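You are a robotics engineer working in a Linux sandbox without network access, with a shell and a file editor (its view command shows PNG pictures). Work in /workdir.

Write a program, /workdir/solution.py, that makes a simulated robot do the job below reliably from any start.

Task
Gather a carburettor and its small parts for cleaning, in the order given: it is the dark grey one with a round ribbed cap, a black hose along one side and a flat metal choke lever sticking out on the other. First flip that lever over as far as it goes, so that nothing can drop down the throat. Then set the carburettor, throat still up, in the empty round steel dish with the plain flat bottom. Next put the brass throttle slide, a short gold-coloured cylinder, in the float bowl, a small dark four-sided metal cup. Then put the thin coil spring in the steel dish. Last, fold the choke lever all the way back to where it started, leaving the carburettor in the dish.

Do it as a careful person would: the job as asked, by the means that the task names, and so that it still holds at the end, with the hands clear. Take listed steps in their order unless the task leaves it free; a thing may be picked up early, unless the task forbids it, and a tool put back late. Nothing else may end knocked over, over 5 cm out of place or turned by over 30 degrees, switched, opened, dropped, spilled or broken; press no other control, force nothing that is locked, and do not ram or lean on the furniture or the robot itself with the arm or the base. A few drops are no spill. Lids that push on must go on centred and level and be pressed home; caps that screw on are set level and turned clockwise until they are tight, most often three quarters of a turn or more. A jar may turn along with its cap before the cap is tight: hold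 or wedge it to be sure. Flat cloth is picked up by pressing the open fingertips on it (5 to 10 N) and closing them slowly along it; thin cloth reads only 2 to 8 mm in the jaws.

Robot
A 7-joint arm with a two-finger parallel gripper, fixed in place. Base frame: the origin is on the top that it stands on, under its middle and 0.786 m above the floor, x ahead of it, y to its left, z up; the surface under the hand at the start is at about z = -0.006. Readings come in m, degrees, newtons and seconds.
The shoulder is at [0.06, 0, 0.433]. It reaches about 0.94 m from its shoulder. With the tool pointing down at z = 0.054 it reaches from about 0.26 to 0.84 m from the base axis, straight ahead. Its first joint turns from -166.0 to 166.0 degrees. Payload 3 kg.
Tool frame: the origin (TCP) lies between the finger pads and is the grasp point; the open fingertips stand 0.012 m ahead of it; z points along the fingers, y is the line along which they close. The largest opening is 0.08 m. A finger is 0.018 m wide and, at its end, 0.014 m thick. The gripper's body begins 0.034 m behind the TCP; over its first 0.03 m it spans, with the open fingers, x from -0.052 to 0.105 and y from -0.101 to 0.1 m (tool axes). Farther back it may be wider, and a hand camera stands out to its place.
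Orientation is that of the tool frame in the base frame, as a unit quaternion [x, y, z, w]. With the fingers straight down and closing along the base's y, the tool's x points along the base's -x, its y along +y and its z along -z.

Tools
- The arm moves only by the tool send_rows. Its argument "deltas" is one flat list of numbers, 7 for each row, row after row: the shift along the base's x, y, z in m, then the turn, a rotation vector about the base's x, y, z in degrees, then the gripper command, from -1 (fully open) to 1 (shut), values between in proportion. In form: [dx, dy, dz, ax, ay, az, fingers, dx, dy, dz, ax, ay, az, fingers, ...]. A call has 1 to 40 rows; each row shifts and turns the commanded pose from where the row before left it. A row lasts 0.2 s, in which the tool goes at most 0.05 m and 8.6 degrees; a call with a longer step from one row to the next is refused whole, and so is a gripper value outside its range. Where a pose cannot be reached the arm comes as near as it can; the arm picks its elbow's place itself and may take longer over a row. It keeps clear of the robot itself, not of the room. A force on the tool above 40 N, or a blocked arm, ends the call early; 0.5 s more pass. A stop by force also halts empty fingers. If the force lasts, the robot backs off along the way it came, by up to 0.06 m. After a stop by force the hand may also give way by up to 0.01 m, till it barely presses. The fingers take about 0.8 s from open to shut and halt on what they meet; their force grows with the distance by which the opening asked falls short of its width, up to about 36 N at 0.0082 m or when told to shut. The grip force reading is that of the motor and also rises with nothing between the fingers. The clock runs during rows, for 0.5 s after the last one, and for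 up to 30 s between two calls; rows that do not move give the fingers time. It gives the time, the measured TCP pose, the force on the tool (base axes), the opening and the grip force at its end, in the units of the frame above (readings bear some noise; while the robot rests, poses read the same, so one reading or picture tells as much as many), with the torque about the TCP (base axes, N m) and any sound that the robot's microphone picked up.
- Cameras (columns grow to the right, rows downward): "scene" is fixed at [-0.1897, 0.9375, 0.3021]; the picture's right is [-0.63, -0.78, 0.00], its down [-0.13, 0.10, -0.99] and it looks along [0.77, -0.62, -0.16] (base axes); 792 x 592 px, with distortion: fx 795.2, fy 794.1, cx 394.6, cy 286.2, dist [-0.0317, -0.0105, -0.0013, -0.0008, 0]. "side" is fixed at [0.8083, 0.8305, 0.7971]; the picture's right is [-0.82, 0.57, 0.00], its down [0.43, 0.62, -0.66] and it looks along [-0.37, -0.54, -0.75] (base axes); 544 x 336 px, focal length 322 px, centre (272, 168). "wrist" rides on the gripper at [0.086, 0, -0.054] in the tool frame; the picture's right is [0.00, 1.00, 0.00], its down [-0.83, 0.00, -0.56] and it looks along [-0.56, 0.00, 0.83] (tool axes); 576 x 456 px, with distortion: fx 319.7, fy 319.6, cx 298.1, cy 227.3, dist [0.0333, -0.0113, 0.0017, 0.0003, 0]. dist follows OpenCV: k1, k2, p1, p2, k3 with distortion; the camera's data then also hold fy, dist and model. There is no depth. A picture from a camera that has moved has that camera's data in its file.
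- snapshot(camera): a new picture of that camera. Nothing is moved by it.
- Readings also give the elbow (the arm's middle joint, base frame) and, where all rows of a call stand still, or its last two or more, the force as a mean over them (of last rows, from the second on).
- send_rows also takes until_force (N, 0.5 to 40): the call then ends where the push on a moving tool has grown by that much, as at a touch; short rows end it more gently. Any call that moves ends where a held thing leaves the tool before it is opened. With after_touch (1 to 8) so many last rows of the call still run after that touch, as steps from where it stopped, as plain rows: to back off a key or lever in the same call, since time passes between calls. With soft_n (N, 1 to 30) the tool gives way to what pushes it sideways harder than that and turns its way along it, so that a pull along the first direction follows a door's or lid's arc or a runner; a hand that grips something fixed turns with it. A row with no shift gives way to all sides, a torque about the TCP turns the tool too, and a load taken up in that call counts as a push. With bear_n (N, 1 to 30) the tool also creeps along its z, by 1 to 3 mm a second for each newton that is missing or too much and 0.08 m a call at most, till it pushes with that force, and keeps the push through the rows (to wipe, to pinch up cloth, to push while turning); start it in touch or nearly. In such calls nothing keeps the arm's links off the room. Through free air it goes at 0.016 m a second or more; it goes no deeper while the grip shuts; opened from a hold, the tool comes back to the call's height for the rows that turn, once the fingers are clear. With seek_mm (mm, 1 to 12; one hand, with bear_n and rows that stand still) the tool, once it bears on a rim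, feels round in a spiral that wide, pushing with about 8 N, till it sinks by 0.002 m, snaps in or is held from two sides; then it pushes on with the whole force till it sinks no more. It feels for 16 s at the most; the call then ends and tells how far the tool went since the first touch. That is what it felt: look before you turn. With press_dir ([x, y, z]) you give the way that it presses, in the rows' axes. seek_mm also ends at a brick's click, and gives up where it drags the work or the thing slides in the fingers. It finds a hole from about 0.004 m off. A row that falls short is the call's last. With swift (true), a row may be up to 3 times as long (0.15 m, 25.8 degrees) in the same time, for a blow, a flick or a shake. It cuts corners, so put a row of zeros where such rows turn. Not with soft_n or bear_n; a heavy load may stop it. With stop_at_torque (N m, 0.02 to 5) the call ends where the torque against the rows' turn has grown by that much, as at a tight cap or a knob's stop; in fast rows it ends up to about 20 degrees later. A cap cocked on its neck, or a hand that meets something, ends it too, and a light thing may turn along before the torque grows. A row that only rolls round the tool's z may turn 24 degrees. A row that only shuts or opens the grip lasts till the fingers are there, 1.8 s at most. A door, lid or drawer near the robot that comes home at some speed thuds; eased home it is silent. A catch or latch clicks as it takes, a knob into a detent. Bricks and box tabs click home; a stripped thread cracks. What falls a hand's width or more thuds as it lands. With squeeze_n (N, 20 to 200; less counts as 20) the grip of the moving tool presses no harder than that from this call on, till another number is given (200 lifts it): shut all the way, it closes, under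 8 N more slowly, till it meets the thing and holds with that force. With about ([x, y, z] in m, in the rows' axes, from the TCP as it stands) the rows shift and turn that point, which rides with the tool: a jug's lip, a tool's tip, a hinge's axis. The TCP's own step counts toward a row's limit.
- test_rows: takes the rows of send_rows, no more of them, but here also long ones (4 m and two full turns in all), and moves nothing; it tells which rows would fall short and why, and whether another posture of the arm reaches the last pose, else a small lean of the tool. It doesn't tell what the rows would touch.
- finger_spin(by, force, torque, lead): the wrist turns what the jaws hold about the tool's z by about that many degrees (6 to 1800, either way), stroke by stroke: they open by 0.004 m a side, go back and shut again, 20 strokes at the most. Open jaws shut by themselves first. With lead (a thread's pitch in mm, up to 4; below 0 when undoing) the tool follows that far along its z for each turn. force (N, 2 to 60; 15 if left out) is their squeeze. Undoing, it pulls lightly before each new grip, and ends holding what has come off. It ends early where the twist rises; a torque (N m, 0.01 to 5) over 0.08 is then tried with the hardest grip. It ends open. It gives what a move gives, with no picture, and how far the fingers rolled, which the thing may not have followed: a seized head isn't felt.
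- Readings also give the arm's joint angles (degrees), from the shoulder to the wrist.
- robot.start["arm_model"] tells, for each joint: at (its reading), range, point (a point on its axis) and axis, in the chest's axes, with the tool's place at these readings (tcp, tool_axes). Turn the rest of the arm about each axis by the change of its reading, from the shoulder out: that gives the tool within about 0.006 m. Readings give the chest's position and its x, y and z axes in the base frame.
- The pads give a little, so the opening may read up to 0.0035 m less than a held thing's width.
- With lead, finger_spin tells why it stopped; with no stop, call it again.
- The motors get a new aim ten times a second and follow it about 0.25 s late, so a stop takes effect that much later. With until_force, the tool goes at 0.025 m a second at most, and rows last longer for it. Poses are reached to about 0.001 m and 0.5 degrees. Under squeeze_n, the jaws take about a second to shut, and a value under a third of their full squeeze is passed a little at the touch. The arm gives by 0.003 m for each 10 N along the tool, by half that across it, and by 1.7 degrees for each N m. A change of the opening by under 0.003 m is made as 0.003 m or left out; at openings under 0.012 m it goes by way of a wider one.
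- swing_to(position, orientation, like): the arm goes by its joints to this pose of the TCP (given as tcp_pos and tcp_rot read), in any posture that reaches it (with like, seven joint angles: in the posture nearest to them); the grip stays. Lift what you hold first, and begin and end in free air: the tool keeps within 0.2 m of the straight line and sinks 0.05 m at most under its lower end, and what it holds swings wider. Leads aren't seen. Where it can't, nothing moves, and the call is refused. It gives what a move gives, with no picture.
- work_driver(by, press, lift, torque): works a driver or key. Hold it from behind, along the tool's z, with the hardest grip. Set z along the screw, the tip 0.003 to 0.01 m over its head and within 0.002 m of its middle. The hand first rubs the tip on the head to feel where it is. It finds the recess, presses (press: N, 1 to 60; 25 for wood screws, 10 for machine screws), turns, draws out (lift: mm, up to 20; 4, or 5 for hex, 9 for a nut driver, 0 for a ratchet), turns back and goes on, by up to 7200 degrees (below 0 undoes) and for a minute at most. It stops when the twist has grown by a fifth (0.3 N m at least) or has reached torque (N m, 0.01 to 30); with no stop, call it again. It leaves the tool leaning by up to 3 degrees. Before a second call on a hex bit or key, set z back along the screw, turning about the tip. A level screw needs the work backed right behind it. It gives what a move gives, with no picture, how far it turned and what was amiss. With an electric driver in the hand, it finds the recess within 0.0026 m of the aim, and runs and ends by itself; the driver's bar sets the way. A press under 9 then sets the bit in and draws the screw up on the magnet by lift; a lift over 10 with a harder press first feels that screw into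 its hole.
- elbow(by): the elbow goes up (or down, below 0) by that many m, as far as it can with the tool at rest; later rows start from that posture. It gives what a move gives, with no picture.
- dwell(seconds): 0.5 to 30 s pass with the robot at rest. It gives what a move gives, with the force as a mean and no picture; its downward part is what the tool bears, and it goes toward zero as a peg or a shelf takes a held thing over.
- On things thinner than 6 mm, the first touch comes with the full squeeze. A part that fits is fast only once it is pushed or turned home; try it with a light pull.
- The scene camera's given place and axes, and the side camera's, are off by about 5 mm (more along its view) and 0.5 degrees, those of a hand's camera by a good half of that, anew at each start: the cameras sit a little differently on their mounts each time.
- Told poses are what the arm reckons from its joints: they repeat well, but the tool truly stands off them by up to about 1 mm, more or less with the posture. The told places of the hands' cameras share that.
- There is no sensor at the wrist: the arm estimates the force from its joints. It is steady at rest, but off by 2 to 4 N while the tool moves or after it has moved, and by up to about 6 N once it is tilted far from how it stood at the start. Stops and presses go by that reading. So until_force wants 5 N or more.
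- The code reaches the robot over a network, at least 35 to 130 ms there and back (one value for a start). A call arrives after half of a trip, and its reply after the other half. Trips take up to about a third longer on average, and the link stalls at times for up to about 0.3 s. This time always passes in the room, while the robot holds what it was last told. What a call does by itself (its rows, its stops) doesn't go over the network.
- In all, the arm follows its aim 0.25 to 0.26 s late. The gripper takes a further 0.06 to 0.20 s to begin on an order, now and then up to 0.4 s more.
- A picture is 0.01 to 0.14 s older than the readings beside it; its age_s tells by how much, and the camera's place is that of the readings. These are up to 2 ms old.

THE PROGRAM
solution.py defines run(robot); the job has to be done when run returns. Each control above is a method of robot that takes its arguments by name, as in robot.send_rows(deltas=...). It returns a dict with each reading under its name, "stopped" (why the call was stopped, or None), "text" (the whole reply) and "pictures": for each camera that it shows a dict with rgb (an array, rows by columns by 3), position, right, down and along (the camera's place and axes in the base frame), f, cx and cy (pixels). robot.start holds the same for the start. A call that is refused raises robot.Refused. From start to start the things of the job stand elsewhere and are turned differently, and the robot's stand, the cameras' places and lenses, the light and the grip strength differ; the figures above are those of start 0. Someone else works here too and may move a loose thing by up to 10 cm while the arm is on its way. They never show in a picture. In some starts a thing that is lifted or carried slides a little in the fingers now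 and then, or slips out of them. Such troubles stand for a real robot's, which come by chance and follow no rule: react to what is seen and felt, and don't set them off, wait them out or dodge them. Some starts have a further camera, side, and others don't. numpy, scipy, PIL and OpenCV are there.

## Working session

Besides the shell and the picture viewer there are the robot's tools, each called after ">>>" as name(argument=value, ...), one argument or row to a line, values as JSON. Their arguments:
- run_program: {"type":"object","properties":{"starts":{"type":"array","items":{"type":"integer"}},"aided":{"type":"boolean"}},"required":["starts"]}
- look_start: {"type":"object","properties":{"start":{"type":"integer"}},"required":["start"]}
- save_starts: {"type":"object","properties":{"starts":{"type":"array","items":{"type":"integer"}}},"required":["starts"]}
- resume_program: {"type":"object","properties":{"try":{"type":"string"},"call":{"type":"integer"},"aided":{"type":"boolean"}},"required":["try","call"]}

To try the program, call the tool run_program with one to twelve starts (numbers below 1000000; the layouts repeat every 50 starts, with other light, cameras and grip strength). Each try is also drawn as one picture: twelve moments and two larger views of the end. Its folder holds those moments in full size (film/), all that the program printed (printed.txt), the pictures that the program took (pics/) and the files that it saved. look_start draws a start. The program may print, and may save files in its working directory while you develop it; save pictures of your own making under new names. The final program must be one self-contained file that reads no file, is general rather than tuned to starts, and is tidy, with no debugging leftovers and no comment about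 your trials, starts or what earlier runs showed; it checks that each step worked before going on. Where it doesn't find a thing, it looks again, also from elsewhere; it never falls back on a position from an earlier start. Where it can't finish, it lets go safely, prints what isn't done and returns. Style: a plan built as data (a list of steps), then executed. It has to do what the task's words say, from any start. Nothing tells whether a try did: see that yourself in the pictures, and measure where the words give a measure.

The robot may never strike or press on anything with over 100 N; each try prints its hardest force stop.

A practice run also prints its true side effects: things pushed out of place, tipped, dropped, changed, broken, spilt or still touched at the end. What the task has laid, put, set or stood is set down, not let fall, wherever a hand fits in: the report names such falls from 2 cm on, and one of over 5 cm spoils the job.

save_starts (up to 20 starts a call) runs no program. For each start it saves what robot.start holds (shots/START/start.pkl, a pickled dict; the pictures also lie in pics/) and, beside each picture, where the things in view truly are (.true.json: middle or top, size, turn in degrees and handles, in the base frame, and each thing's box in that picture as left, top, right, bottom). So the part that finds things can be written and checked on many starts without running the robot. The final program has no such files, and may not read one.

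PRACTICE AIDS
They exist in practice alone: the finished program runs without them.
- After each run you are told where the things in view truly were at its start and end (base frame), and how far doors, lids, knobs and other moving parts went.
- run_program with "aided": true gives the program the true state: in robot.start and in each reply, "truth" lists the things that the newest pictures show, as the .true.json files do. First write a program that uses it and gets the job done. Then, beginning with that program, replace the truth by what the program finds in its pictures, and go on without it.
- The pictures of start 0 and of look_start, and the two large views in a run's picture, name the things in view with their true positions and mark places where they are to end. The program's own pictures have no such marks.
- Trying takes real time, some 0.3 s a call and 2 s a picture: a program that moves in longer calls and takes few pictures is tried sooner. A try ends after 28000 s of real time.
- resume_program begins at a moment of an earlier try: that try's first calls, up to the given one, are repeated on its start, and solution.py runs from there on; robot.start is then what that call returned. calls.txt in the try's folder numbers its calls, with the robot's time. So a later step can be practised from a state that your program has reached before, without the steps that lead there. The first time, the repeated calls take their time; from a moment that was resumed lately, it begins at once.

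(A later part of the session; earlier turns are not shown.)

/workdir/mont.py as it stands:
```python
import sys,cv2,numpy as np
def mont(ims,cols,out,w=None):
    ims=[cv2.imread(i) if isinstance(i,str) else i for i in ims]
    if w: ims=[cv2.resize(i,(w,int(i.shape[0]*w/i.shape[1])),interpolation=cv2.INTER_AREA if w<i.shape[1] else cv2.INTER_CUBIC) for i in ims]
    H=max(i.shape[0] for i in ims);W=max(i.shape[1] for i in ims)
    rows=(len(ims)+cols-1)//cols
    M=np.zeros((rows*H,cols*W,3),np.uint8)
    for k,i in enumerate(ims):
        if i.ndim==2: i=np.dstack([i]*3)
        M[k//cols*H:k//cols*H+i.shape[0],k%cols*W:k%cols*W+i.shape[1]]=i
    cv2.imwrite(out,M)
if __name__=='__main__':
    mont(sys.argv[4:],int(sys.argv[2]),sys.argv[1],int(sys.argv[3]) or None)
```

>>> run_program(
  starts=[40,41,42,43,44,45,46,47,48,49],
)

```text
start 40: the program ran to its end; ended at 158 s after 131 calls; force stops 0; side effects: none; picture: runs/022_start40/film.png
truly, at the start (base frame, m): choke lever middle [0.357, 0.397, 0.054], turned to 0.0 degrees (shut 0.0, open 50.0); lever-choke carburettor middle [0.333, 0.43, 0.033], turned 93.0 degrees; steel parts dish middle [0.458, 0.294, 0.018], turned 169.0 degrees; brass throttle slide middle [0.032, 0.625, 0.006], turned 101.0 degrees; large float bowl middle [0.489, 0.544, 0.009], turned -176.0 degrees; throttle spring middle [0.147, 0.616, 0.003], turned -162.0 degrees; clutch pulley middle [0.036, 0.421, 0.019], turned 93.0 degrees; white wrapping paper middle [0.04, 0.335, 0.017], its own corners [[0.112, 0.272, -0.003], [0.126, 0.4, 0.004], [-0.012, 0.414, 0.038], [-0.031, 0.255, 0.003]], 100% lying open; steel pulley bush middle [-0.151, 0.364, 0.017], turned 93.0 degrees; variator ramp plate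 middle [-0.097, 0.334, 0.004], turned 101.0 degrees; paper offcut middle [0.085, 0.461, 0.021], its own corners [[0.125, 0.415, 0.013], [0.088, 0.509, -0.003], [0.065, 0.496, 0.017], [0.061, 0.42, 0.054]], 100% lying open; black roller weight middle [-0.133, 0.288, 0.004], turned 173.0 degrees; clear plastic wrapper middle [-0.194, 0.281, 0.016], its own corners [[-0.137, 0.222, 0.003], [-0.147, 0.337, -0.003], [-0.287, 0.319, 0.005], [-0.244, 0.229, 0.022]], 100% lying open; variator pulley middle [-0.228, 0.362, 0.011], turned 105.0 degrees; steel roller weight middle [-0.209, 0.286, 0.007], turned 93.0 degrees; clutch bell middle [-0.204, 0.257, 0.008], turned 123.0 degrees
truly, at the end (base frame, m): choke lever middle [0.481, 0.272, 0.068], turned to 0.0 degrees (shut 0.0, open 50.0); lever-choke carburettor middle [0.456, 0.304, 0.047], turned 95.0 degrees; steel parts dish middle [0.458, 0.294, 0.018], turned 169.0 degrees; brass throttle slide middle [0.489, 0.543, 0.009], turned 5.0 degrees; large float bowl middle [0.489, 0.544, 0.009], turned -176.0 degrees; throttle spring middle [0.469, 0.25, 0.016], turned -165.0 degrees; choke plate middle [0.449, 0.307, 0.068], turned to 0.0 degrees (shut 0.0, open 85.0); idle screw middle [0.484, 0.337, 0.051], turned to 0.0 degrees (shut 0.0, open 720.0); slide in the throat middle [0.459, 0.308, 0.043], slid to 0.0 (shut 0.0, open 0.001); ribbed carburettor cap middle [0.511, 0.311, 0.043], turned 95.0 degrees; wire brush middle [0.272, 0.026, 0.017], turned 96.0 degrees; paper offcut middle [0.085, 0.461, 0.021], its own corners [[0.125, 0.415, 0.013], [0.088, 0.509, -0.003], [0.065, 0.496, 0.017], [0.061, 0.42, 0.054]], 100% lying open; white wrapping paper middle [0.04, 0.335, 0.017], its own corners [[0.112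, 0.272, -0.003], [0.126, 0.4, 0.004], [-0.012, 0.414, 0.038], [-0.031, 0.255, 0.003]], 100% lying open
truly, parts that move: choke lever turns from 0 (shut) to 50 (open) degrees: 0 at the start, 0 to 50 on the way, 0 at the end; choke plate turns from 0 (shut) to 85 (open) degrees: 0 at the start, 0 to 85 on the way, 0 at the end; idle screw turns from 0 (shut) to 720 (open) degrees: 0 at the start, 0 to 0 on the way, 0 at the end; slide in the throat slides from 0 (shut) to 1 (open) mm: 0 at the start, 0 to 0 on the way, 0 at the end
All steps are done.

start 41: the program ran to its end; ended at 160 s after 129 calls; force stops 0; side effects: none; picture: runs/022_start41/film.png
truly, at the start (base frame, m): choke lever middle [0.319, 0.355, 0.05], turned to 0.0 degrees (shut 0.0, open 50.0); lever-choke carburettor middle [0.296, 0.389, 0.029], turned 92.0 degrees; steel parts dish middle [0.39, 0.16, 0.014], turned -17.0 degrees; brass throttle slide middle [0.268, 0.595, 0.001], turned -65.0 degrees; large float bowl middle [0.4, 0.505, 0.005], turned -58.0 degrees; throttle spring middle [0.324, 0.598, -0.002], turned 66.0 degrees; paper offcut middle [0.049, 0.425, 0.017], its own corners [[0.088, 0.378, 0.009], [0.053, 0.472, -0.007], [0.03, 0.46, 0.013], [0.024, 0.384, 0.05]], 100% lying open; choke plate middle [0.289, 0.393, 0.05], turned to 0.0 degrees (shut 0.0, open 85.0); clutch pulley middle [-0.002, 0.385, 0.014], turned 92.0 degrees; white wrapping paper middle [0.001, 0.3, 0.013], its own corners [[0.072, 0.235, -0.007], [0.088, 0.362, 0.0], [-0.049, 0.379, 0.034], [-0.072, 0.221, -0.001]], 100% lying open; idle screw middle [0.326, 0.42, 0.033], turned to 0.0 degrees (shut 0.0, open 720.0); ribbed carburettor cap middle [0.352, 0.393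, 0.025], turned 92.0 degrees; variator ramp plate middle [-0.136, 0.302, 0.0], turned 100.0 degrees; steel pulley bush middle [-0.19, 0.333, 0.013], turned 92.0 degrees
truly, at the end (base frame, m): choke lever middle [0.414, 0.14, 0.064], turned to 0.0 degrees (shut 0.0, open 50.0); lever-choke carburettor middle [0.39, 0.173, 0.043], turned 94.0 degrees; steel parts dish middle [0.39, 0.16, 0.014], turned -17.0 degrees; brass throttle slide middle [0.398, 0.506, 0.005], turned -57.0 degrees; large float bowl middle [0.4, 0.505, 0.005], turned -58.0 degrees; throttle spring middle [0.401, 0.113, 0.012], turned -165.0 degrees; choke plate middle [0.383, 0.177, 0.064], turned to 0.0 degrees (shut 0.0, open 85.0); idle screw middle [0.419, 0.205, 0.047], turned to 0.0 degrees (shut 0.0, open 720.0); slide in the throat middle [0.393, 0.176, 0.039], slid to 0.0 (shut 0.0, open 0.001); ribbed carburettor cap middle [0.446, 0.179, 0.039], turned 94.0 degrees; wire brush middle [0.227, -0.014, 0.013], turned 95.0 degrees; small cleaning brush middle [0.163, -0.057, 0.001], turned 100.0 degrees; white wrapping paper middle [0.001, 0.3, 0.013], its own corners [[0.072, 0.235, -0.007], [0.088, 0.362, 0.0], [-0.049, 0.379, 0.034], [-0.072, 0.221, -0.001]], 100% lying open; paper offcut middle [0.049, 0.425, 0.017], its own corners [[0.088, 0.378, 0.009], [0.053, 0.472, -0.007], [0.03, 0.46, 0.013], [0.024, 0.384, 0.05]], 100% lying open
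truly, parts that move: choke lever turns from 0 (shut) to 50 (open) degrees: 0 at the start, 0 to 50 on the way, 0 at the end; choke plate turns from 0 (shut) to 85 (open) degrees: 0 at the start, 0 to 85 on the way, 0 at the end; idle screw turns from 0 (shut) to 720 (open) degrees: 0 at the start, 0 to 0 on the way, 0 at the end; slide in the throat slides from 0 (shut) to 1 (open) mm: 0 at the start, 0 to 0 on the way, 0 at the end
All steps are done.

start 42: the program ran to its end; ended at 185 s after 147 calls; force stops 0; side effects: none; picture: runs/022_start42/film.png
truly, at the start (base frame, m): choke lever middle [0.356, 0.333, 0.056], turned to 0.0 degrees (shut 0.0, open 50.0); lever-choke carburettor middle [0.338, 0.369, 0.035], turned 85.0 degrees; steel parts dish middle [0.387, 0.009, 0.02], turned 42.0 degrees; brass throttle slide middle [0.08, 0.522, 0.007], turned 12.0 degrees; large float bowl middle [0.399, 0.727, 0.011], turned 32.0 degrees; throttle spring middle [0.232, 0.536, 0.004], turned -145.0 degrees; wire brush middle [0.219, -0.022, 0.019], turned 88.0 degrees; ribbed carburettor cap middle [0.394, 0.367, 0.031], turned 85.0 degrees; idle screw middle [0.372, 0.397, 0.039], turned to 0.0 degrees (shut 0.0, open 720.0)
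truly, at the end (base frame, m): choke lever middle [0.408, -0.013, 0.07], turned to 0.0 degrees (shut 0.0, open 50.0); lever-choke carburettor middle [0.388, 0.022, 0.049], turned 87.0 degrees; steel parts dish middle [0.387, 0.009, 0.02], turned 42.0 degrees; brass throttle slide middle [0.4, 0.728, 0.01], turned -148.0 degrees; large float bowl middle [0.399, 0.727, 0.011], turned 32.0 degrees; throttle spring middle [0.39, -0.032, 0.018], turned 8.0 degrees; choke plate middle [0.382, 0.026, 0.07], turned to 0.0 degrees (shut 0.0, open 85.0); idle screw middle [0.421, 0.05, 0.053], turned to 0.0 degrees (shut 0.0, open 720.0); slide in the throat middle [0.392, 0.025, 0.045], slid to 0.0 (shut 0.0, open 0.001); ribbed carburettor cap middle [0.444, 0.021, 0.045], turned 87.0 degrees; wire brush middle [0.219, -0.022, 0.019], turned 88.0 degrees; small cleaning brush middle [0.151, -0.056, 0.007], turned 93.0 degrees
truly, parts that move: choke lever turns from 0 (shut) to 50 (open) degrees: 0 at the start, 0 to 50 on the way, 0 at the end; idle screw turns from 0 (shut) to 720 (open) degrees: 0 at the start, 0 to 0 on the way, 0 at the end; choke plate turns from 0 (shut) to 85 (open) degrees: 0 at the start, 0 to 85 on the way, 0 at the end; slide in the throat slides from 0 (shut) to 1 (open) mm: 0 at the start, 0 to 0 on the way, 0 at the end
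All steps are done.

start 43: the program ran to its end; ended at 179 s after 144 calls; force stops 0; side effects: none; picture: runs/022_start43/film.png
truly, at the start (base frame, m): choke lever middle [0.371, 0.355, 0.048], turned to 0.0 degrees (shut 0.0, open 50.0); lever-choke carburettor middle [0.351, 0.391, 0.026], turned 87.0 degrees; steel parts dish middle [0.509, 0.224, 0.011], turned -87.0 degrees; brass throttle slide middle [0.107, 0.673, -0.001], turned -179.0 degrees; large float bowl middle [0.546, 0.619, 0.002], turned -165.0 degrees; throttle spring middle [-0.001, 0.807, -0.004], turned -78.0 degrees; choke plate middle [0.345, 0.395, 0.047], turned to 0.0 degrees (shut 0.0, open 85.0); paper offcut middle [0.108, 0.45, 0.014], its own corners [[0.143, 0.399, 0.007], [0.117, 0.497, -0.01], [0.092, 0.486, 0.01], [0.08, 0.411, 0.048]], 100% lying open; white wrapping paper middle [0.049, 0.33, 0.01], its own corners [[0.113, 0.259, -0.01], [0.142, 0.384, -0.003], [0.007, 0.414, 0.032], [-0.031, 0.258, -0.003]], 100% lying open; clutch pulley middle [0.054, 0.415, 0.012], turned 87.0 degrees; idle screw middle [0.384, 0.419, 0.03], turned to 0.0 degrees (shut 0.0, open 720.0); ribbed carburettor cap middle [0.407, 0.39, 0.022], turned 87.0 degrees; variator ramp plate middle [-0.088, 0.344, -0.003], turned 95.0 degrees; steel pulley bush middle [-0.138, 0.38, 0.01], turned 87.0 degrees; black roller weight middle [-0.129, 0.302, -0.003], turned 167.0 degrees
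truly, at the end (base frame, m): choke lever middle [0.53, 0.202, 0.062], turned to 0.0 degrees (shut 0.0, open 50.0); lever-choke carburettor middle [0.51, 0.237, 0.04], turned 89.0 degrees; steel parts dish middle [0.508, 0.224, 0.011], turned -88.0 degrees; brass throttle slide middle [0.545, 0.619, 0.002], turned -165.0 degrees; large float bowl middle [0.546, 0.619, 0.002], turned -165.0 degrees; throttle spring middle [0.512, 0.179, 0.009], turned 17.0 degrees; choke plate middle [0.503, 0.241, 0.061], turned to 0.0 degrees (shut 0.0, open 85.0); idle screw middle [0.542, 0.266, 0.044], turned to 0.0 degrees (shut 0.0, open 720.0); slide in the throat middle [0.513, 0.24, 0.036], slid to 0.0 (shut 0.0, open 0.001); ribbed carburettor cap middle [0.566, 0.237, 0.036], turned 89.0 degrees; wire brush middle [0.244, -0.004, 0.01], turned 90.0 degrees
truly, parts that move: choke lever turns from 0 (shut) to 50 (open) degrees: 0 at the start, 0 to 50 on the way, 0 at the end; choke plate turns from 0 (shut) to 85 (open) degrees: 0 at the start, 0 to 85 on the way, 0 at the end; idle screw turns from 0 (shut) to 720 (open) degrees: 0 at the start, 0 to 0 on the way, 0 at the end; slide in the throat slides from 0 (shut) to 1 (open) mm: 0 at the start, 0 to 0 on the way, 0 at the end; throttle drum turns from 0 (shut) to 75 (open) degrees: -0 at the start, -0 to -0 on the way, -0 at the end
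All steps are done.

start 44: the program ran to its end; ended at 158 s after 129 calls; force stops 0; side effects: none; picture: runs/022_start44/film.png
truly, at the start (base frame, m): choke lever middle [0.368, 0.378, 0.05], turned to 0.0 degrees (shut 0.0, open 50.0); lever-choke carburettor middle [0.346, 0.413, 0.029], turned 90.0 degrees; steel parts dish middle [0.466, 0.235, 0.014], turned 32.0 degrees; brass throttle slide middle [0.409, 0.675, 0.001], turned 124.0 degrees; large float bowl middle [0.483, 0.536, 0.005], turned 137.0 degrees; throttle spring middle [0.01, 0.623, -0.002], turned -157.0 degrees; clutch pulley middle [0.049, 0.418, 0.014], turned 90.0 degrees; paper offcut middle [0.1, 0.456, 0.017], its own corners [[0.138, 0.408, 0.009], [0.106, 0.503, -0.007], [0.082, 0.491, 0.013], [0.074, 0.416, 0.05]], 100% lying open; white wrapping paper middle [0.049, 0.332, 0.013], its own corners [[0.118, 0.266, -0.007], [0.138, 0.392, 0.0], [0.001, 0.413, 0.034], [-0.027, 0.256, -0.001]], 100% lying open; steel pulley bush middle [-0.141, 0.371, 0.013], turned 90.0 degrees; variator ramp plate middle [-0.088, 0.338, 0.0], turned 98.0 degrees; black roller weight middle [-0.127, 0.293, -0.001], turned 170.0 degrees; variator pulley middle [-0.218, 0.373, 0.007], turned 102.0 degrees; clear plastic wrapper middle [-0.187, 0.29, 0.012], its own corners [[-0.134, 0.228, -0.001], [-0.138, 0.344, -0.007], [-0.279, 0.332, 0.001], [-0.24, 0.241, 0.018]], 100% lying open; clutch bell middle [-0.199, 0.266, 0.004], turned 120.0 degrees; steel drive face middle [-0.275, 0.328, -0.003], turned 110.0 degrees
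truly, at the end (base frame, m): choke lever middle [0.489, 0.213, 0.064], turned to 0.0 degrees (shut 0.0, open 50.0); lever-choke carburettor middle [0.468, 0.247, 0.043], turned 91.0 degrees; steel parts dish middle [0.467, 0.234, 0.014], turned 31.0 degrees; brass throttle slide middle [0.483, 0.536, 0.005], turned 137.0 degrees; large float bowl middle [0.482, 0.536, 0.005], turned 137.0 degrees; throttle spring middle [0.478, 0.186, 0.012], turned 12.0 degrees; choke plate middle [0.461, 0.251, 0.064], turned to 0.0 degrees (shut 0.0, open 85.0); idle screw middle [0.499, 0.277, 0.047], turned to 0.0 degrees (shut 0.0, open 720.0); slide in the throat middle [0.471, 0.25, 0.039], slid to -0.0 (shut 0.0, open 0.001); ribbed carburettor cap middle [0.523, 0.25, 0.039], turned 91.0 degrees; wire brush middle [0.265, 0.012, 0.013], turned 93.0 degrees; small cleaning brush middle [0.2, -0.029, 0.001], turned 98.0 degrees; paper offcut middle [0.1, 0.456, 0.017], its own corners [[0.138, 0.408, 0.009], [0.106, 0.503, -0.007], [0.082, 0.491, 0.013], [0.074, 0.416, 0.05]], 100% lying open
truly, parts that move: choke lever turns from 0 (shut) to 50 (open) degrees: 0 at the start, 0 to 50 on the way, 0 at the end; choke plate turns from 0 (shut) to 85 (open) degrees: 0 at the start, 0 to 85 on the way, 0 at the end; idle screw turns from 0 (shut) to 720 (open) degrees: 0 at the start, 0 to 0 on the way, 0 at the end; slide in the throat slides from 0 (shut) to 1 (open) mm: 0 at the start, 0 to 0 on the way, -0 at the end
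All steps are done.

start 45: the program ran to its end; ended at 178 s after 143 calls; force stops 0; side effects: none; picture: runs/022_start45/film.png
truly, at the start (base frame, m): choke lever middle [0.362, 0.374, 0.05], turned to 0.0 degrees (shut 0.0, open 50.0); lever-choke carburettor middle [0.342, 0.409, 0.029], turned 89.0 degrees; steel parts dish middle [0.418, 0.05, 0.014], turned -65.0 degrees; brass throttle slide middle [0.287, 0.757, 0.002], turned -160.0 degrees; large float bowl middle [0.393, 0.753, 0.005], turned 49.0 degrees; throttle spring middle [0.361, 0.589, -0.001], turned -170.0 degrees; choke plate middle [0.335, 0.414, 0.05], turned to 0.0 degrees (shut 0.0, open 85.0); idle screw middle [0.374, 0.439, 0.033], turned to 0.0 degrees (shut 0.0, open 720.0); ribbed carburettor cap middle [0.398, 0.41, 0.025], turned 89.0 degrees; paper offcut middle [0.097, 0.46, 0.017], its own corners [[0.133, 0.411, 0.009], [0.104, 0.508, -0.007], [0.08, 0.497, 0.013], [0.07, 0.421, 0.051]], 100% lying open; clutch pulley middle [0.044, 0.424, 0.015], turned 89.0 degrees; white wrapping paper middle [0.042, 0.339, 0.013], its own corners [[0.108, 0.27, -0.007], [0.133, 0.396, 0.0], [-0.003, 0.421, 0.035], [-0.036, 0.264, 0.0]], 100% lying open; variator ramp plate middle [-0.095, 0.349, 0.0], turned 97.0 degrees
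truly, at the end (base frame, m): choke lever middle [0.44, 0.029, 0.064], turned to 0.0 degrees (shut 0.0, open 50.0); lever-choke carburettor middle [0.419, 0.063, 0.043], turned 90.0 degrees; steel parts dish middle [0.418, 0.05, 0.014], turned -66.0 degrees; brass throttle slide middle [0.393, 0.753, 0.005], turned -132.0 degrees; large float bowl middle [0.393, 0.753, 0.005], turned 49.0 degrees; throttle spring middle [0.427, 0.001, 0.012], turned 11.0 degrees; choke plate middle [0.412, 0.067, 0.064], turned to 0.0 degrees (shut 0.0, open 85.0); idle screw middle [0.45, 0.093, 0.047], turned to 0.0 degrees (shut 0.0, open 720.0); slide in the throat middle [0.422, 0.066, 0.039], slid to -0.0 (shut 0.0, open 0.001); ribbed carburettor cap middle [0.475, 0.065, 0.039], turned 90.0 degrees; wire brush middle [0.247, 0.012, 0.013], turned 92.0 degrees; small cleaning brush middle [0.181, -0.027, 0.002], turned 97.0 degrees
truly, parts that move: choke lever turns from 0 (shut) to 50 (open) degrees: 0 at the start, 0 to 50 on the way, 0 at the end; choke plate turns from 0 (shut) to 85 (open) degrees: 0 at the start, 0 to 85 on the way, 0 at the end; idle screw turns from 0 (shut) to 720 (open) degrees: 0 at the start, 0 to 0 on the way, 0 at the end; slide in the throat slides from 0 (shut) to 1 (open) mm: 0 at the start, 0 to 0 on the way, -0 at the end
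All steps are done.

start 46: the program ran to its end; ended at 186 s after 147 calls; force stops 0; side effects: none; picture: runs/022_start46/film.png
truly, at the start (base frame, m): choke lever middle [0.359, 0.301, 0.05], turned to 0.0 degrees (shut 0.0, open 50.0); lever-choke carburettor middle [0.341, 0.337, 0.029], turned 85.0 degrees; steel parts dish middle [0.45, 0.058, 0.014], turned 124.0 degrees; brass throttle slide middle [0.455, 0.567, 0.001], turned -59.0 degrees; large float bowl middle [0.356, 0.552, 0.005], turned 109.0 degrees; throttle spring middle [0.19, 0.652, -0.002], turned 56.0 degrees; paper offcut middle [0.1, 0.404, 0.016], its own corners [[0.133, 0.353, 0.009], [0.11, 0.451, -0.007], [0.085, 0.441, 0.012], [0.07, 0.366, 0.05]], 100% lying open; clutch pulley middle [0.045, 0.371, 0.014], turned 85.0 degrees; white wrapping paper middle [0.037, 0.286, 0.013], its own corners [[0.099, 0.213, -0.007], [0.131, 0.337, -0.001], [-0.003, 0.371, 0.034], [-0.046, 0.217, -0.001]], 100% lying open; choke plate middle [0.335, 0.342, 0.05], turned to 0.0 degrees (shut 0.0, open 85.0); idle screw middle [0.375, 0.364, 0.033], turned to 0.0 degrees (shut 0.0, open 720.0); ribbed carburettor cap middle [0.397, 0.334, 0.025], turned 85.0 degrees; variator ramp plate middle [-0.099, 0.305, -0.001], turned 93.0 degrees; steel pulley bush middle [-0.148, 0.343, 0.013], turned 85.0 degrees; black roller weight middle [-0.142, 0.264, -0.001], turned 165.0 degrees; variator pulley middle [-0.224, 0.352, 0.006], turned 97.0 degrees
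truly, at the end (base frame, m): choke lever middle [0.468, 0.034, 0.064], turned to 0.0 degrees (shut 0.0, open 50.0); lever-choke carburettor middle [0.45, 0.07, 0.043], turned 85.0 degrees; steel parts dish middle [0.448, 0.058, 0.014], turned 122.0 degrees; brass throttle slide middle [0.357, 0.552, 0.004], turned -71.0 degrees; large float bowl middle [0.356, 0.551, 0.005], turned 109.0 degrees; throttle spring middle [0.45, 0.009, 0.012], turned -179.0 degrees; choke plate middle [0.444, 0.075, 0.064], turned to 0.0 degrees (shut 0.0, open 85.0); idle screw middle [0.484, 0.098, 0.047], turned to 0.0 degrees (shut 0.0, open 720.0); slide in the throat middle [0.453, 0.073, 0.039], slid to 0.0 (shut 0.0, open 0.001); ribbed carburettor cap middle [0.506, 0.068, 0.039], turned 85.0 degrees; wire brush middle [0.221, -0.054, 0.013], turned 88.0 degrees; small cleaning brush middle [0.153, -0.088, 0.001], turned 93.0 degrees
truly, parts that move: choke lever turns from 0 (shut) to 50 (open) degrees: 0 at the start, 0 to 50 on the way, 0 at the end; choke plate turns from 0 (shut) to 85 (open) degrees: 0 at the start, 0 to 85 on the way, 0 at the end; idle screw turns from 0 (shut) to 720 (open) degrees: 0 at the start, 0 to 0 on the way, 0 at the end; slide in the throat slides from 0 (shut) to 1 (open) mm: 0 at the start, 0 to 0 on the way, 0 at the end
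All steps are done.

start 47: the program ran to its end; ended at 182 s after 137 calls; force stops 0; side effects: none; picture: runs/022_start47/film.png
truly, at the start (base frame, m): choke lever middle [0.355, 0.318, 0.048], turned to 0.0 degrees (shut 0.0, open 50.0); lever-choke carburettor middle [0.336, 0.354, 0.027], turned 86.0 degrees; steel parts dish middle [0.439, 0.075, 0.012], turned 47.0 degrees; brass throttle slide middle [0.165, 0.522, -0.001], turned 83.0 degrees; large float bowl middle [0.441, 0.706, 0.003], turned -11.0 degrees; throttle spring middle [0.032, 0.595, -0.004], turned -31.0 degrees; paper offcut middle [0.094, 0.416, 0.015], its own corners [[0.128, 0.366, 0.007], [0.103, 0.463, -0.009], [0.079, 0.453, 0.011], [0.065, 0.378, 0.048]], 100% lying open; clutch pulley middle [0.04, 0.383, 0.012], turned 86.0 degrees; white wrapping paper middle [0.034, 0.297, 0.011], its own corners [[0.096, 0.226, -0.009], [0.127, 0.35, -0.003], [-0.008, 0.382, 0.032], [-0.048, 0.227, -0.003]], 100% lying open; steel pulley bush middle [-0.153, 0.351, 0.011], turned 86.0 degrees; variator ramp plate middle [-0.103, 0.314, -0.003], turned 94.0 degrees; variator pulley middle [-0.229, 0.359, 0.004], turned 98.0 degrees; domed carburettor middle [-0.232, 0.76, 0.029], turned 51.0 degrees; clear plastic wrapper middle [-0.206, 0.274, 0.009], its own corners [[-0.157, 0.208, -0.003], [-0.152, 0.323, -0.009], [-0.294, 0.323, -0.001], [-0.262, 0.229, 0.016]], 100% lying open; throttle drum middle [-0.219, 0.787, 0.029], turned to -0.0 degrees (shut 0.0, open 75.0); choke plate middle [0.33, 0.359, 0.048], turned to 0.0 degrees (shut 0.0, open 85.0)
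truly, at the end (base frame, m): choke lever middle [0.46, 0.053, 0.062], turned to 0.0 degrees (shut 0.0, open 50.0); lever-choke carburettor middle [0.439, 0.088, 0.041], turned 88.0 degrees; steel parts dish middle [0.438, 0.075, 0.012], turned 46.0 degrees; brass throttle slide middle [0.44, 0.705, 0.002], turned -170.0 degrees; large float bowl middle [0.441, 0.706, 0.003], turned -11.0 degrees; throttle spring middle [0.443, 0.026, 0.01], turned -176.0 degrees; choke plate middle [0.433, 0.092, 0.062], turned to 0.0 degrees (shut 0.0, open 85.0); idle screw middle [0.472, 0.117, 0.045], turned to 0.0 degrees (shut 0.0, open 720.0); slide in the throat middle [0.443, 0.091, 0.037], slid to 0.0 (shut 0.0, open 0.001); ribbed carburettor cap middle [0.496, 0.088, 0.037], turned 88.0 degrees; wire brush middle [0.223, -0.039, 0.011], turned 89.0 degrees; small cleaning brush middle [0.156, -0.074, -0.001], turned 94.0 degrees
truly, parts that move: choke lever turns from 0 (shut) to 50 (open) degrees: 0 at the start, 0 to 50 on the way, 0 at the end; throttle drum turns from 0 (shut) to 75 (open) degrees: -0 at the start, -0 to -0 on the way, -0 at the end; choke plate turns from 0 (shut) to 85 (open) degrees: 0 at the start, 0 to 85 on the way, 0 at the end; idle screw turns from 0 (shut) to 720 (open) degrees: 0 at the start, 0 to 0 on the way, 0 at the end; slide in the throat slides from 0 (shut) to 1 (open) mm: 0 at the start, 0 to 0 on the way, 0 at the end
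All steps are done.

start 48: the program ran to its end; ended at 159 s after 137 calls; force stops 0; side effects: none; picture: runs/022_start48/film.png
truly, at the start (base frame, m): choke lever middle [0.513, 0.018, 0.048], turned to 0.0 degrees (shut 0.0, open 50.0); lever-choke carburettor middle [0.522, 0.057, 0.027], turned 44.0 degrees; steel parts dish middle [0.461, -0.167, 0.012], turned -84.0 degrees; brass throttle slide middle [0.713, 0.388, -0.001], turned 33.0 degrees; large float bowl middle [0.658, 0.107, 0.003], turned 85.0 degrees; throttle spring middle [0.403, 0.434, -0.004], turned -149.0 degrees; ribbed carburettor cap middle [0.563, 0.019, 0.023], turned 44.0 degrees; choke plate middle [0.521, 0.065, 0.048], turned to 0.0 degrees (shut 0.0, open 85.0); idle screw middle [0.566, 0.056, 0.031], turned to 0.0 degrees (shut 0.0, open 720.0); wire brush middle [0.177, -0.162, 0.011], turned 47.0 degrees; paper offcut middle [0.382, 0.264, 0.015], its own corners [[0.374, 0.204, 0.007], [0.42, 0.293, -0.009], [0.395, 0.302, 0.011], [0.335, 0.255, 0.048]], 100% lying open
truly, at the end (base frame, m): choke lever middle [0.461, -0.197, 0.062], turned to 0.0 degrees (shut 0.0, open 50.0); lever-choke carburettor middle [0.47, -0.157, 0.041], turned 46.0 degrees; steel parts dish middle [0.461, -0.167, 0.012], turned -84.0 degrees; brass throttle slide middle [0.659, 0.108, 0.002], turned 85.0 degrees; large float bowl middle [0.658, 0.107, 0.003], turned 85.0 degrees; throttle spring middle [0.441, -0.193, 0.01], turned 145.0 degrees; choke plate middle [0.468, -0.15, 0.062], turned to 0.0 degrees (shut 0.0, open 85.0); idle screw middle [0.513, -0.158, 0.045], turned to 0.0 degrees (shut 0.0, open 720.0); slide in the throat middle [0.475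, -0.157, 0.037], slid to -0.0 (shut 0.0, open 0.001); ribbed carburettor cap middle [0.512, -0.195, 0.037], turned 46.0 degrees; wire brush middle [0.177, -0.162, 0.011], turned 47.0 degrees; small cleaning brush middle [0.103, -0.144, -0.001], turned 52.0 degrees
truly, parts that move: choke lever turns from 0 (shut) to 50 (open) degrees: 0 at the start, 0 to 50 on the way, 0 at the end; choke plate turns from 0 (shut) to 85 (open) degrees: 0 at the start, 0 to 85 on the way, 0 at the end; idle screw turns from 0 (shut) to 720 (open) degrees: 0 at the start, 0 to 0 on the way, 0 at the end; slide in the throat slides from 0 (shut) to 1 (open) mm: 0 at the start, 0 to 0 on the way, -0 at the end
All steps are done.

start 49: the program ran to its end; ended at 178 s after 149 calls; force stops 0; side effects: none; picture: runs/022_start49/film.png
truly, at the start (base frame, m): choke lever middle [0.482, 0.043, 0.055], turned to 0.0 degrees (shut 0.0, open 50.0); lever-choke carburettor middle [0.489, 0.084, 0.033], turned 49.0 degrees; steel parts dish middle [0.364, -0.226, 0.018], turned 49.0 degrees; brass throttle slide middle [0.688, 0.221, 0.006], turned 107.0 degrees; large float bowl middle [0.779, 0.281, 0.009], turned 156.0 degrees; throttle spring middle [0.316, 0.375, 0.003], turned 142.0 degrees; ribbed carburettor cap middle [0.532, 0.048, 0.029], turned 49.0 degrees; idle screw middle [0.532, 0.086, 0.037], turned to 0.0 degrees (shut 0.0, open 720.0); wire brush middle [0.163, -0.164, 0.018], turned 52.0 degrees
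truly, at the end (base frame, m): choke lever middle [0.366, -0.256, 0.069], turned to 0.0 degrees (shut 0.0, open 50.0); lever-choke carburettor middle [0.372, -0.216, 0.047], turned 50.0 degrees; steel parts dish middle [0.363, -0.226, 0.018], turned 48.0 degrees; brass throttle slide middle [0.778, 0.28, 0.009], turned 156.0 degrees; large float bowl middle [0.779, 0.281, 0.009], turned 156.0 degrees; throttle spring middle [0.343, -0.259, 0.017], turned -26.0 degrees; choke plate middle [0.37, -0.209, 0.068], turned to 0.0 degrees (shut 0.0, open 85.0); idle screw middle [0.415, -0.213, 0.051], turned to 0.0 degrees (shut 0.0, open 720.0); slide in the throat middle [0.377, -0.216, 0.043], slid to 0.0 (shut 0.0, open 0.001); ribbed carburettor cap middle [0.416, -0.251, 0.043], turned 50.0 degrees; wire brush middle [0.163, -0.164, 0.018], turned 52.0 degrees; small cleaning brush middle [0.087, -0.151, 0.006], turned 57.0 degrees
truly, parts that move: choke lever turns from 0 (shut) to 50 (open) degrees: 0 at the start, 0 to 50 on the way, 0 at the end; idle screw turns from 0 (shut) to 720 (open) degrees: 0 at the start, 0 to 0 on the way, 0 at the end; choke plate turns from 0 (shut) to 85 (open) degrees: 0 at the start, 0 to 85 on the way, 0 at the end; slide in the throat slides from 0 (shut) to 1 (open) mm: 0 at the start, 0 to 0 on the way, 0 at the end
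All steps are done.
```

```bash
cd /workdir && cmp solution.py old/final_a.py && cmp solution.py runs/022_start40/solution.py && echo same; cat runs/022_start4*/printed.txt | sort | uniq -c; python3 - <<'P'
import glob,cv2
from mont import mont
ims=[]
for s in range(40,50):
    f=sorted(glob.glob(f'runs/022_start{s}/pics/*wrist*.png'))[-1]
    i=cv2.imread(f)[70:370,140:450].copy(); cv2.putText(i,str(s),(5,22),0,0.7,(255,255,255),2); ims.append(i)
mont(ims,5,'v/a.png',360)
P
```

```text
same
     10 All steps are done.
```

View /workdir/v/a.png

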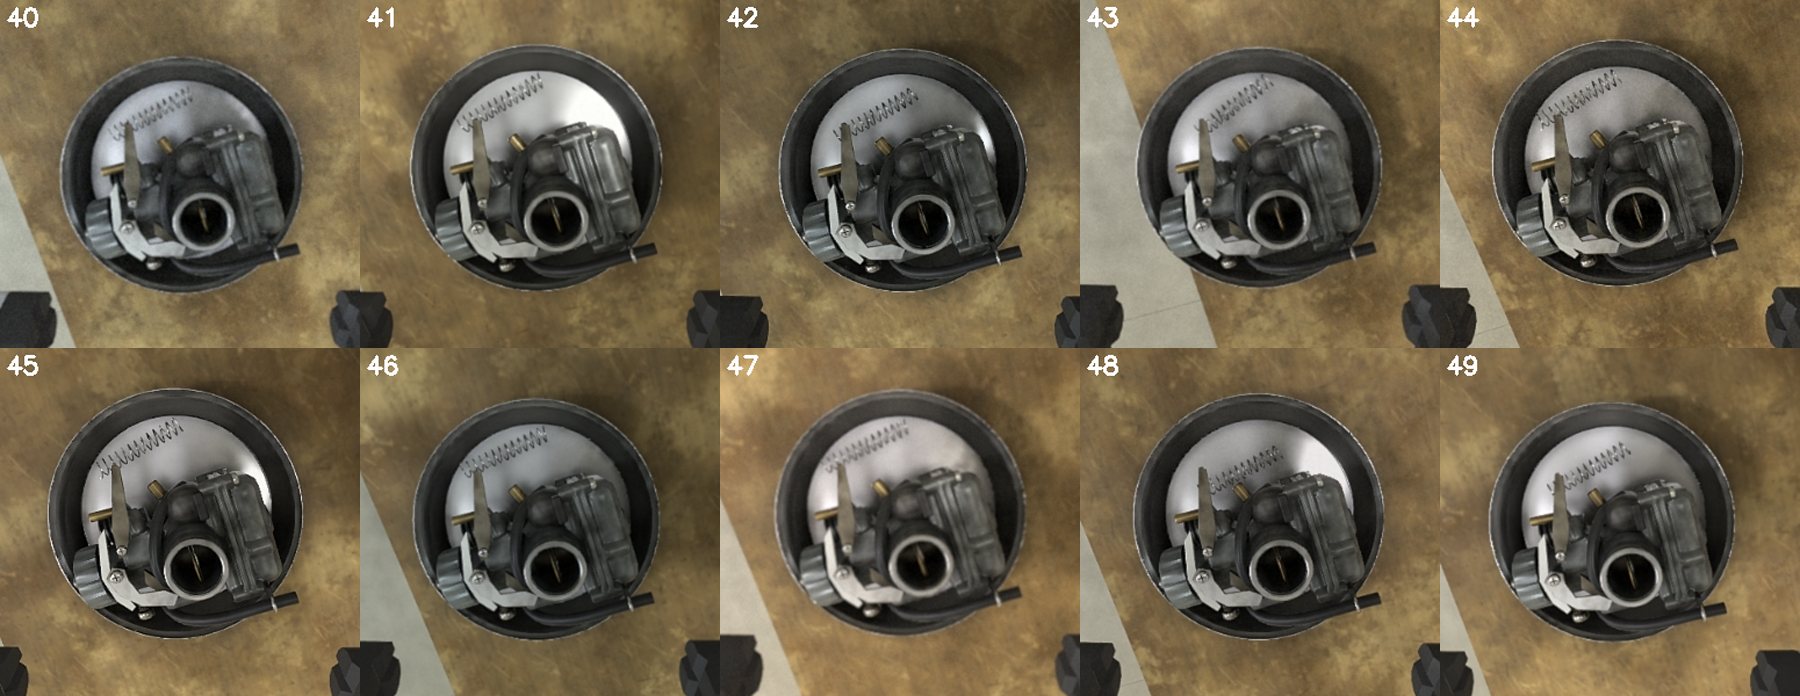

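View /workdir/runs/022_start47/film.png

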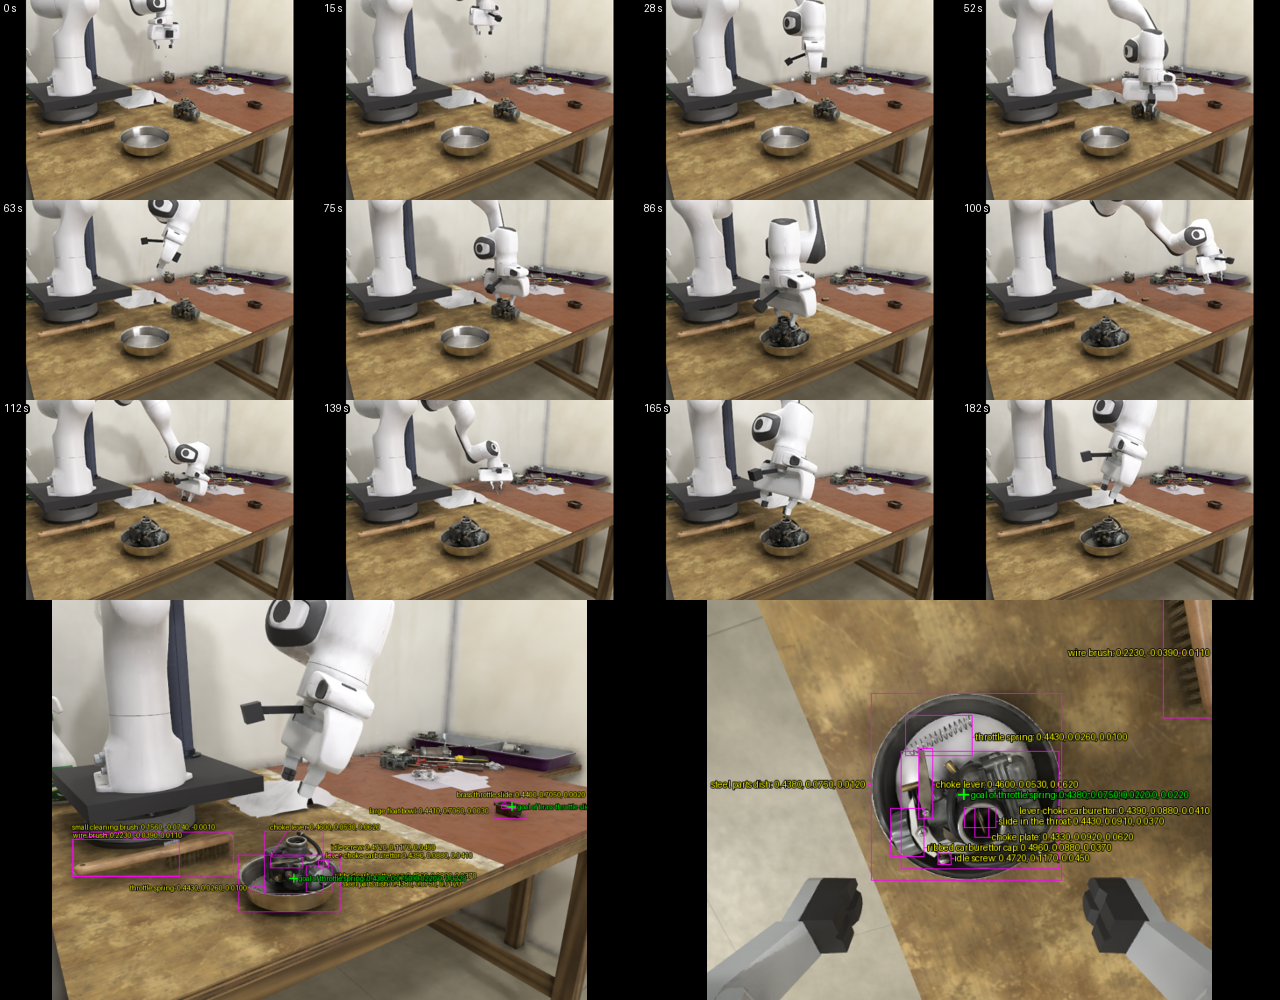

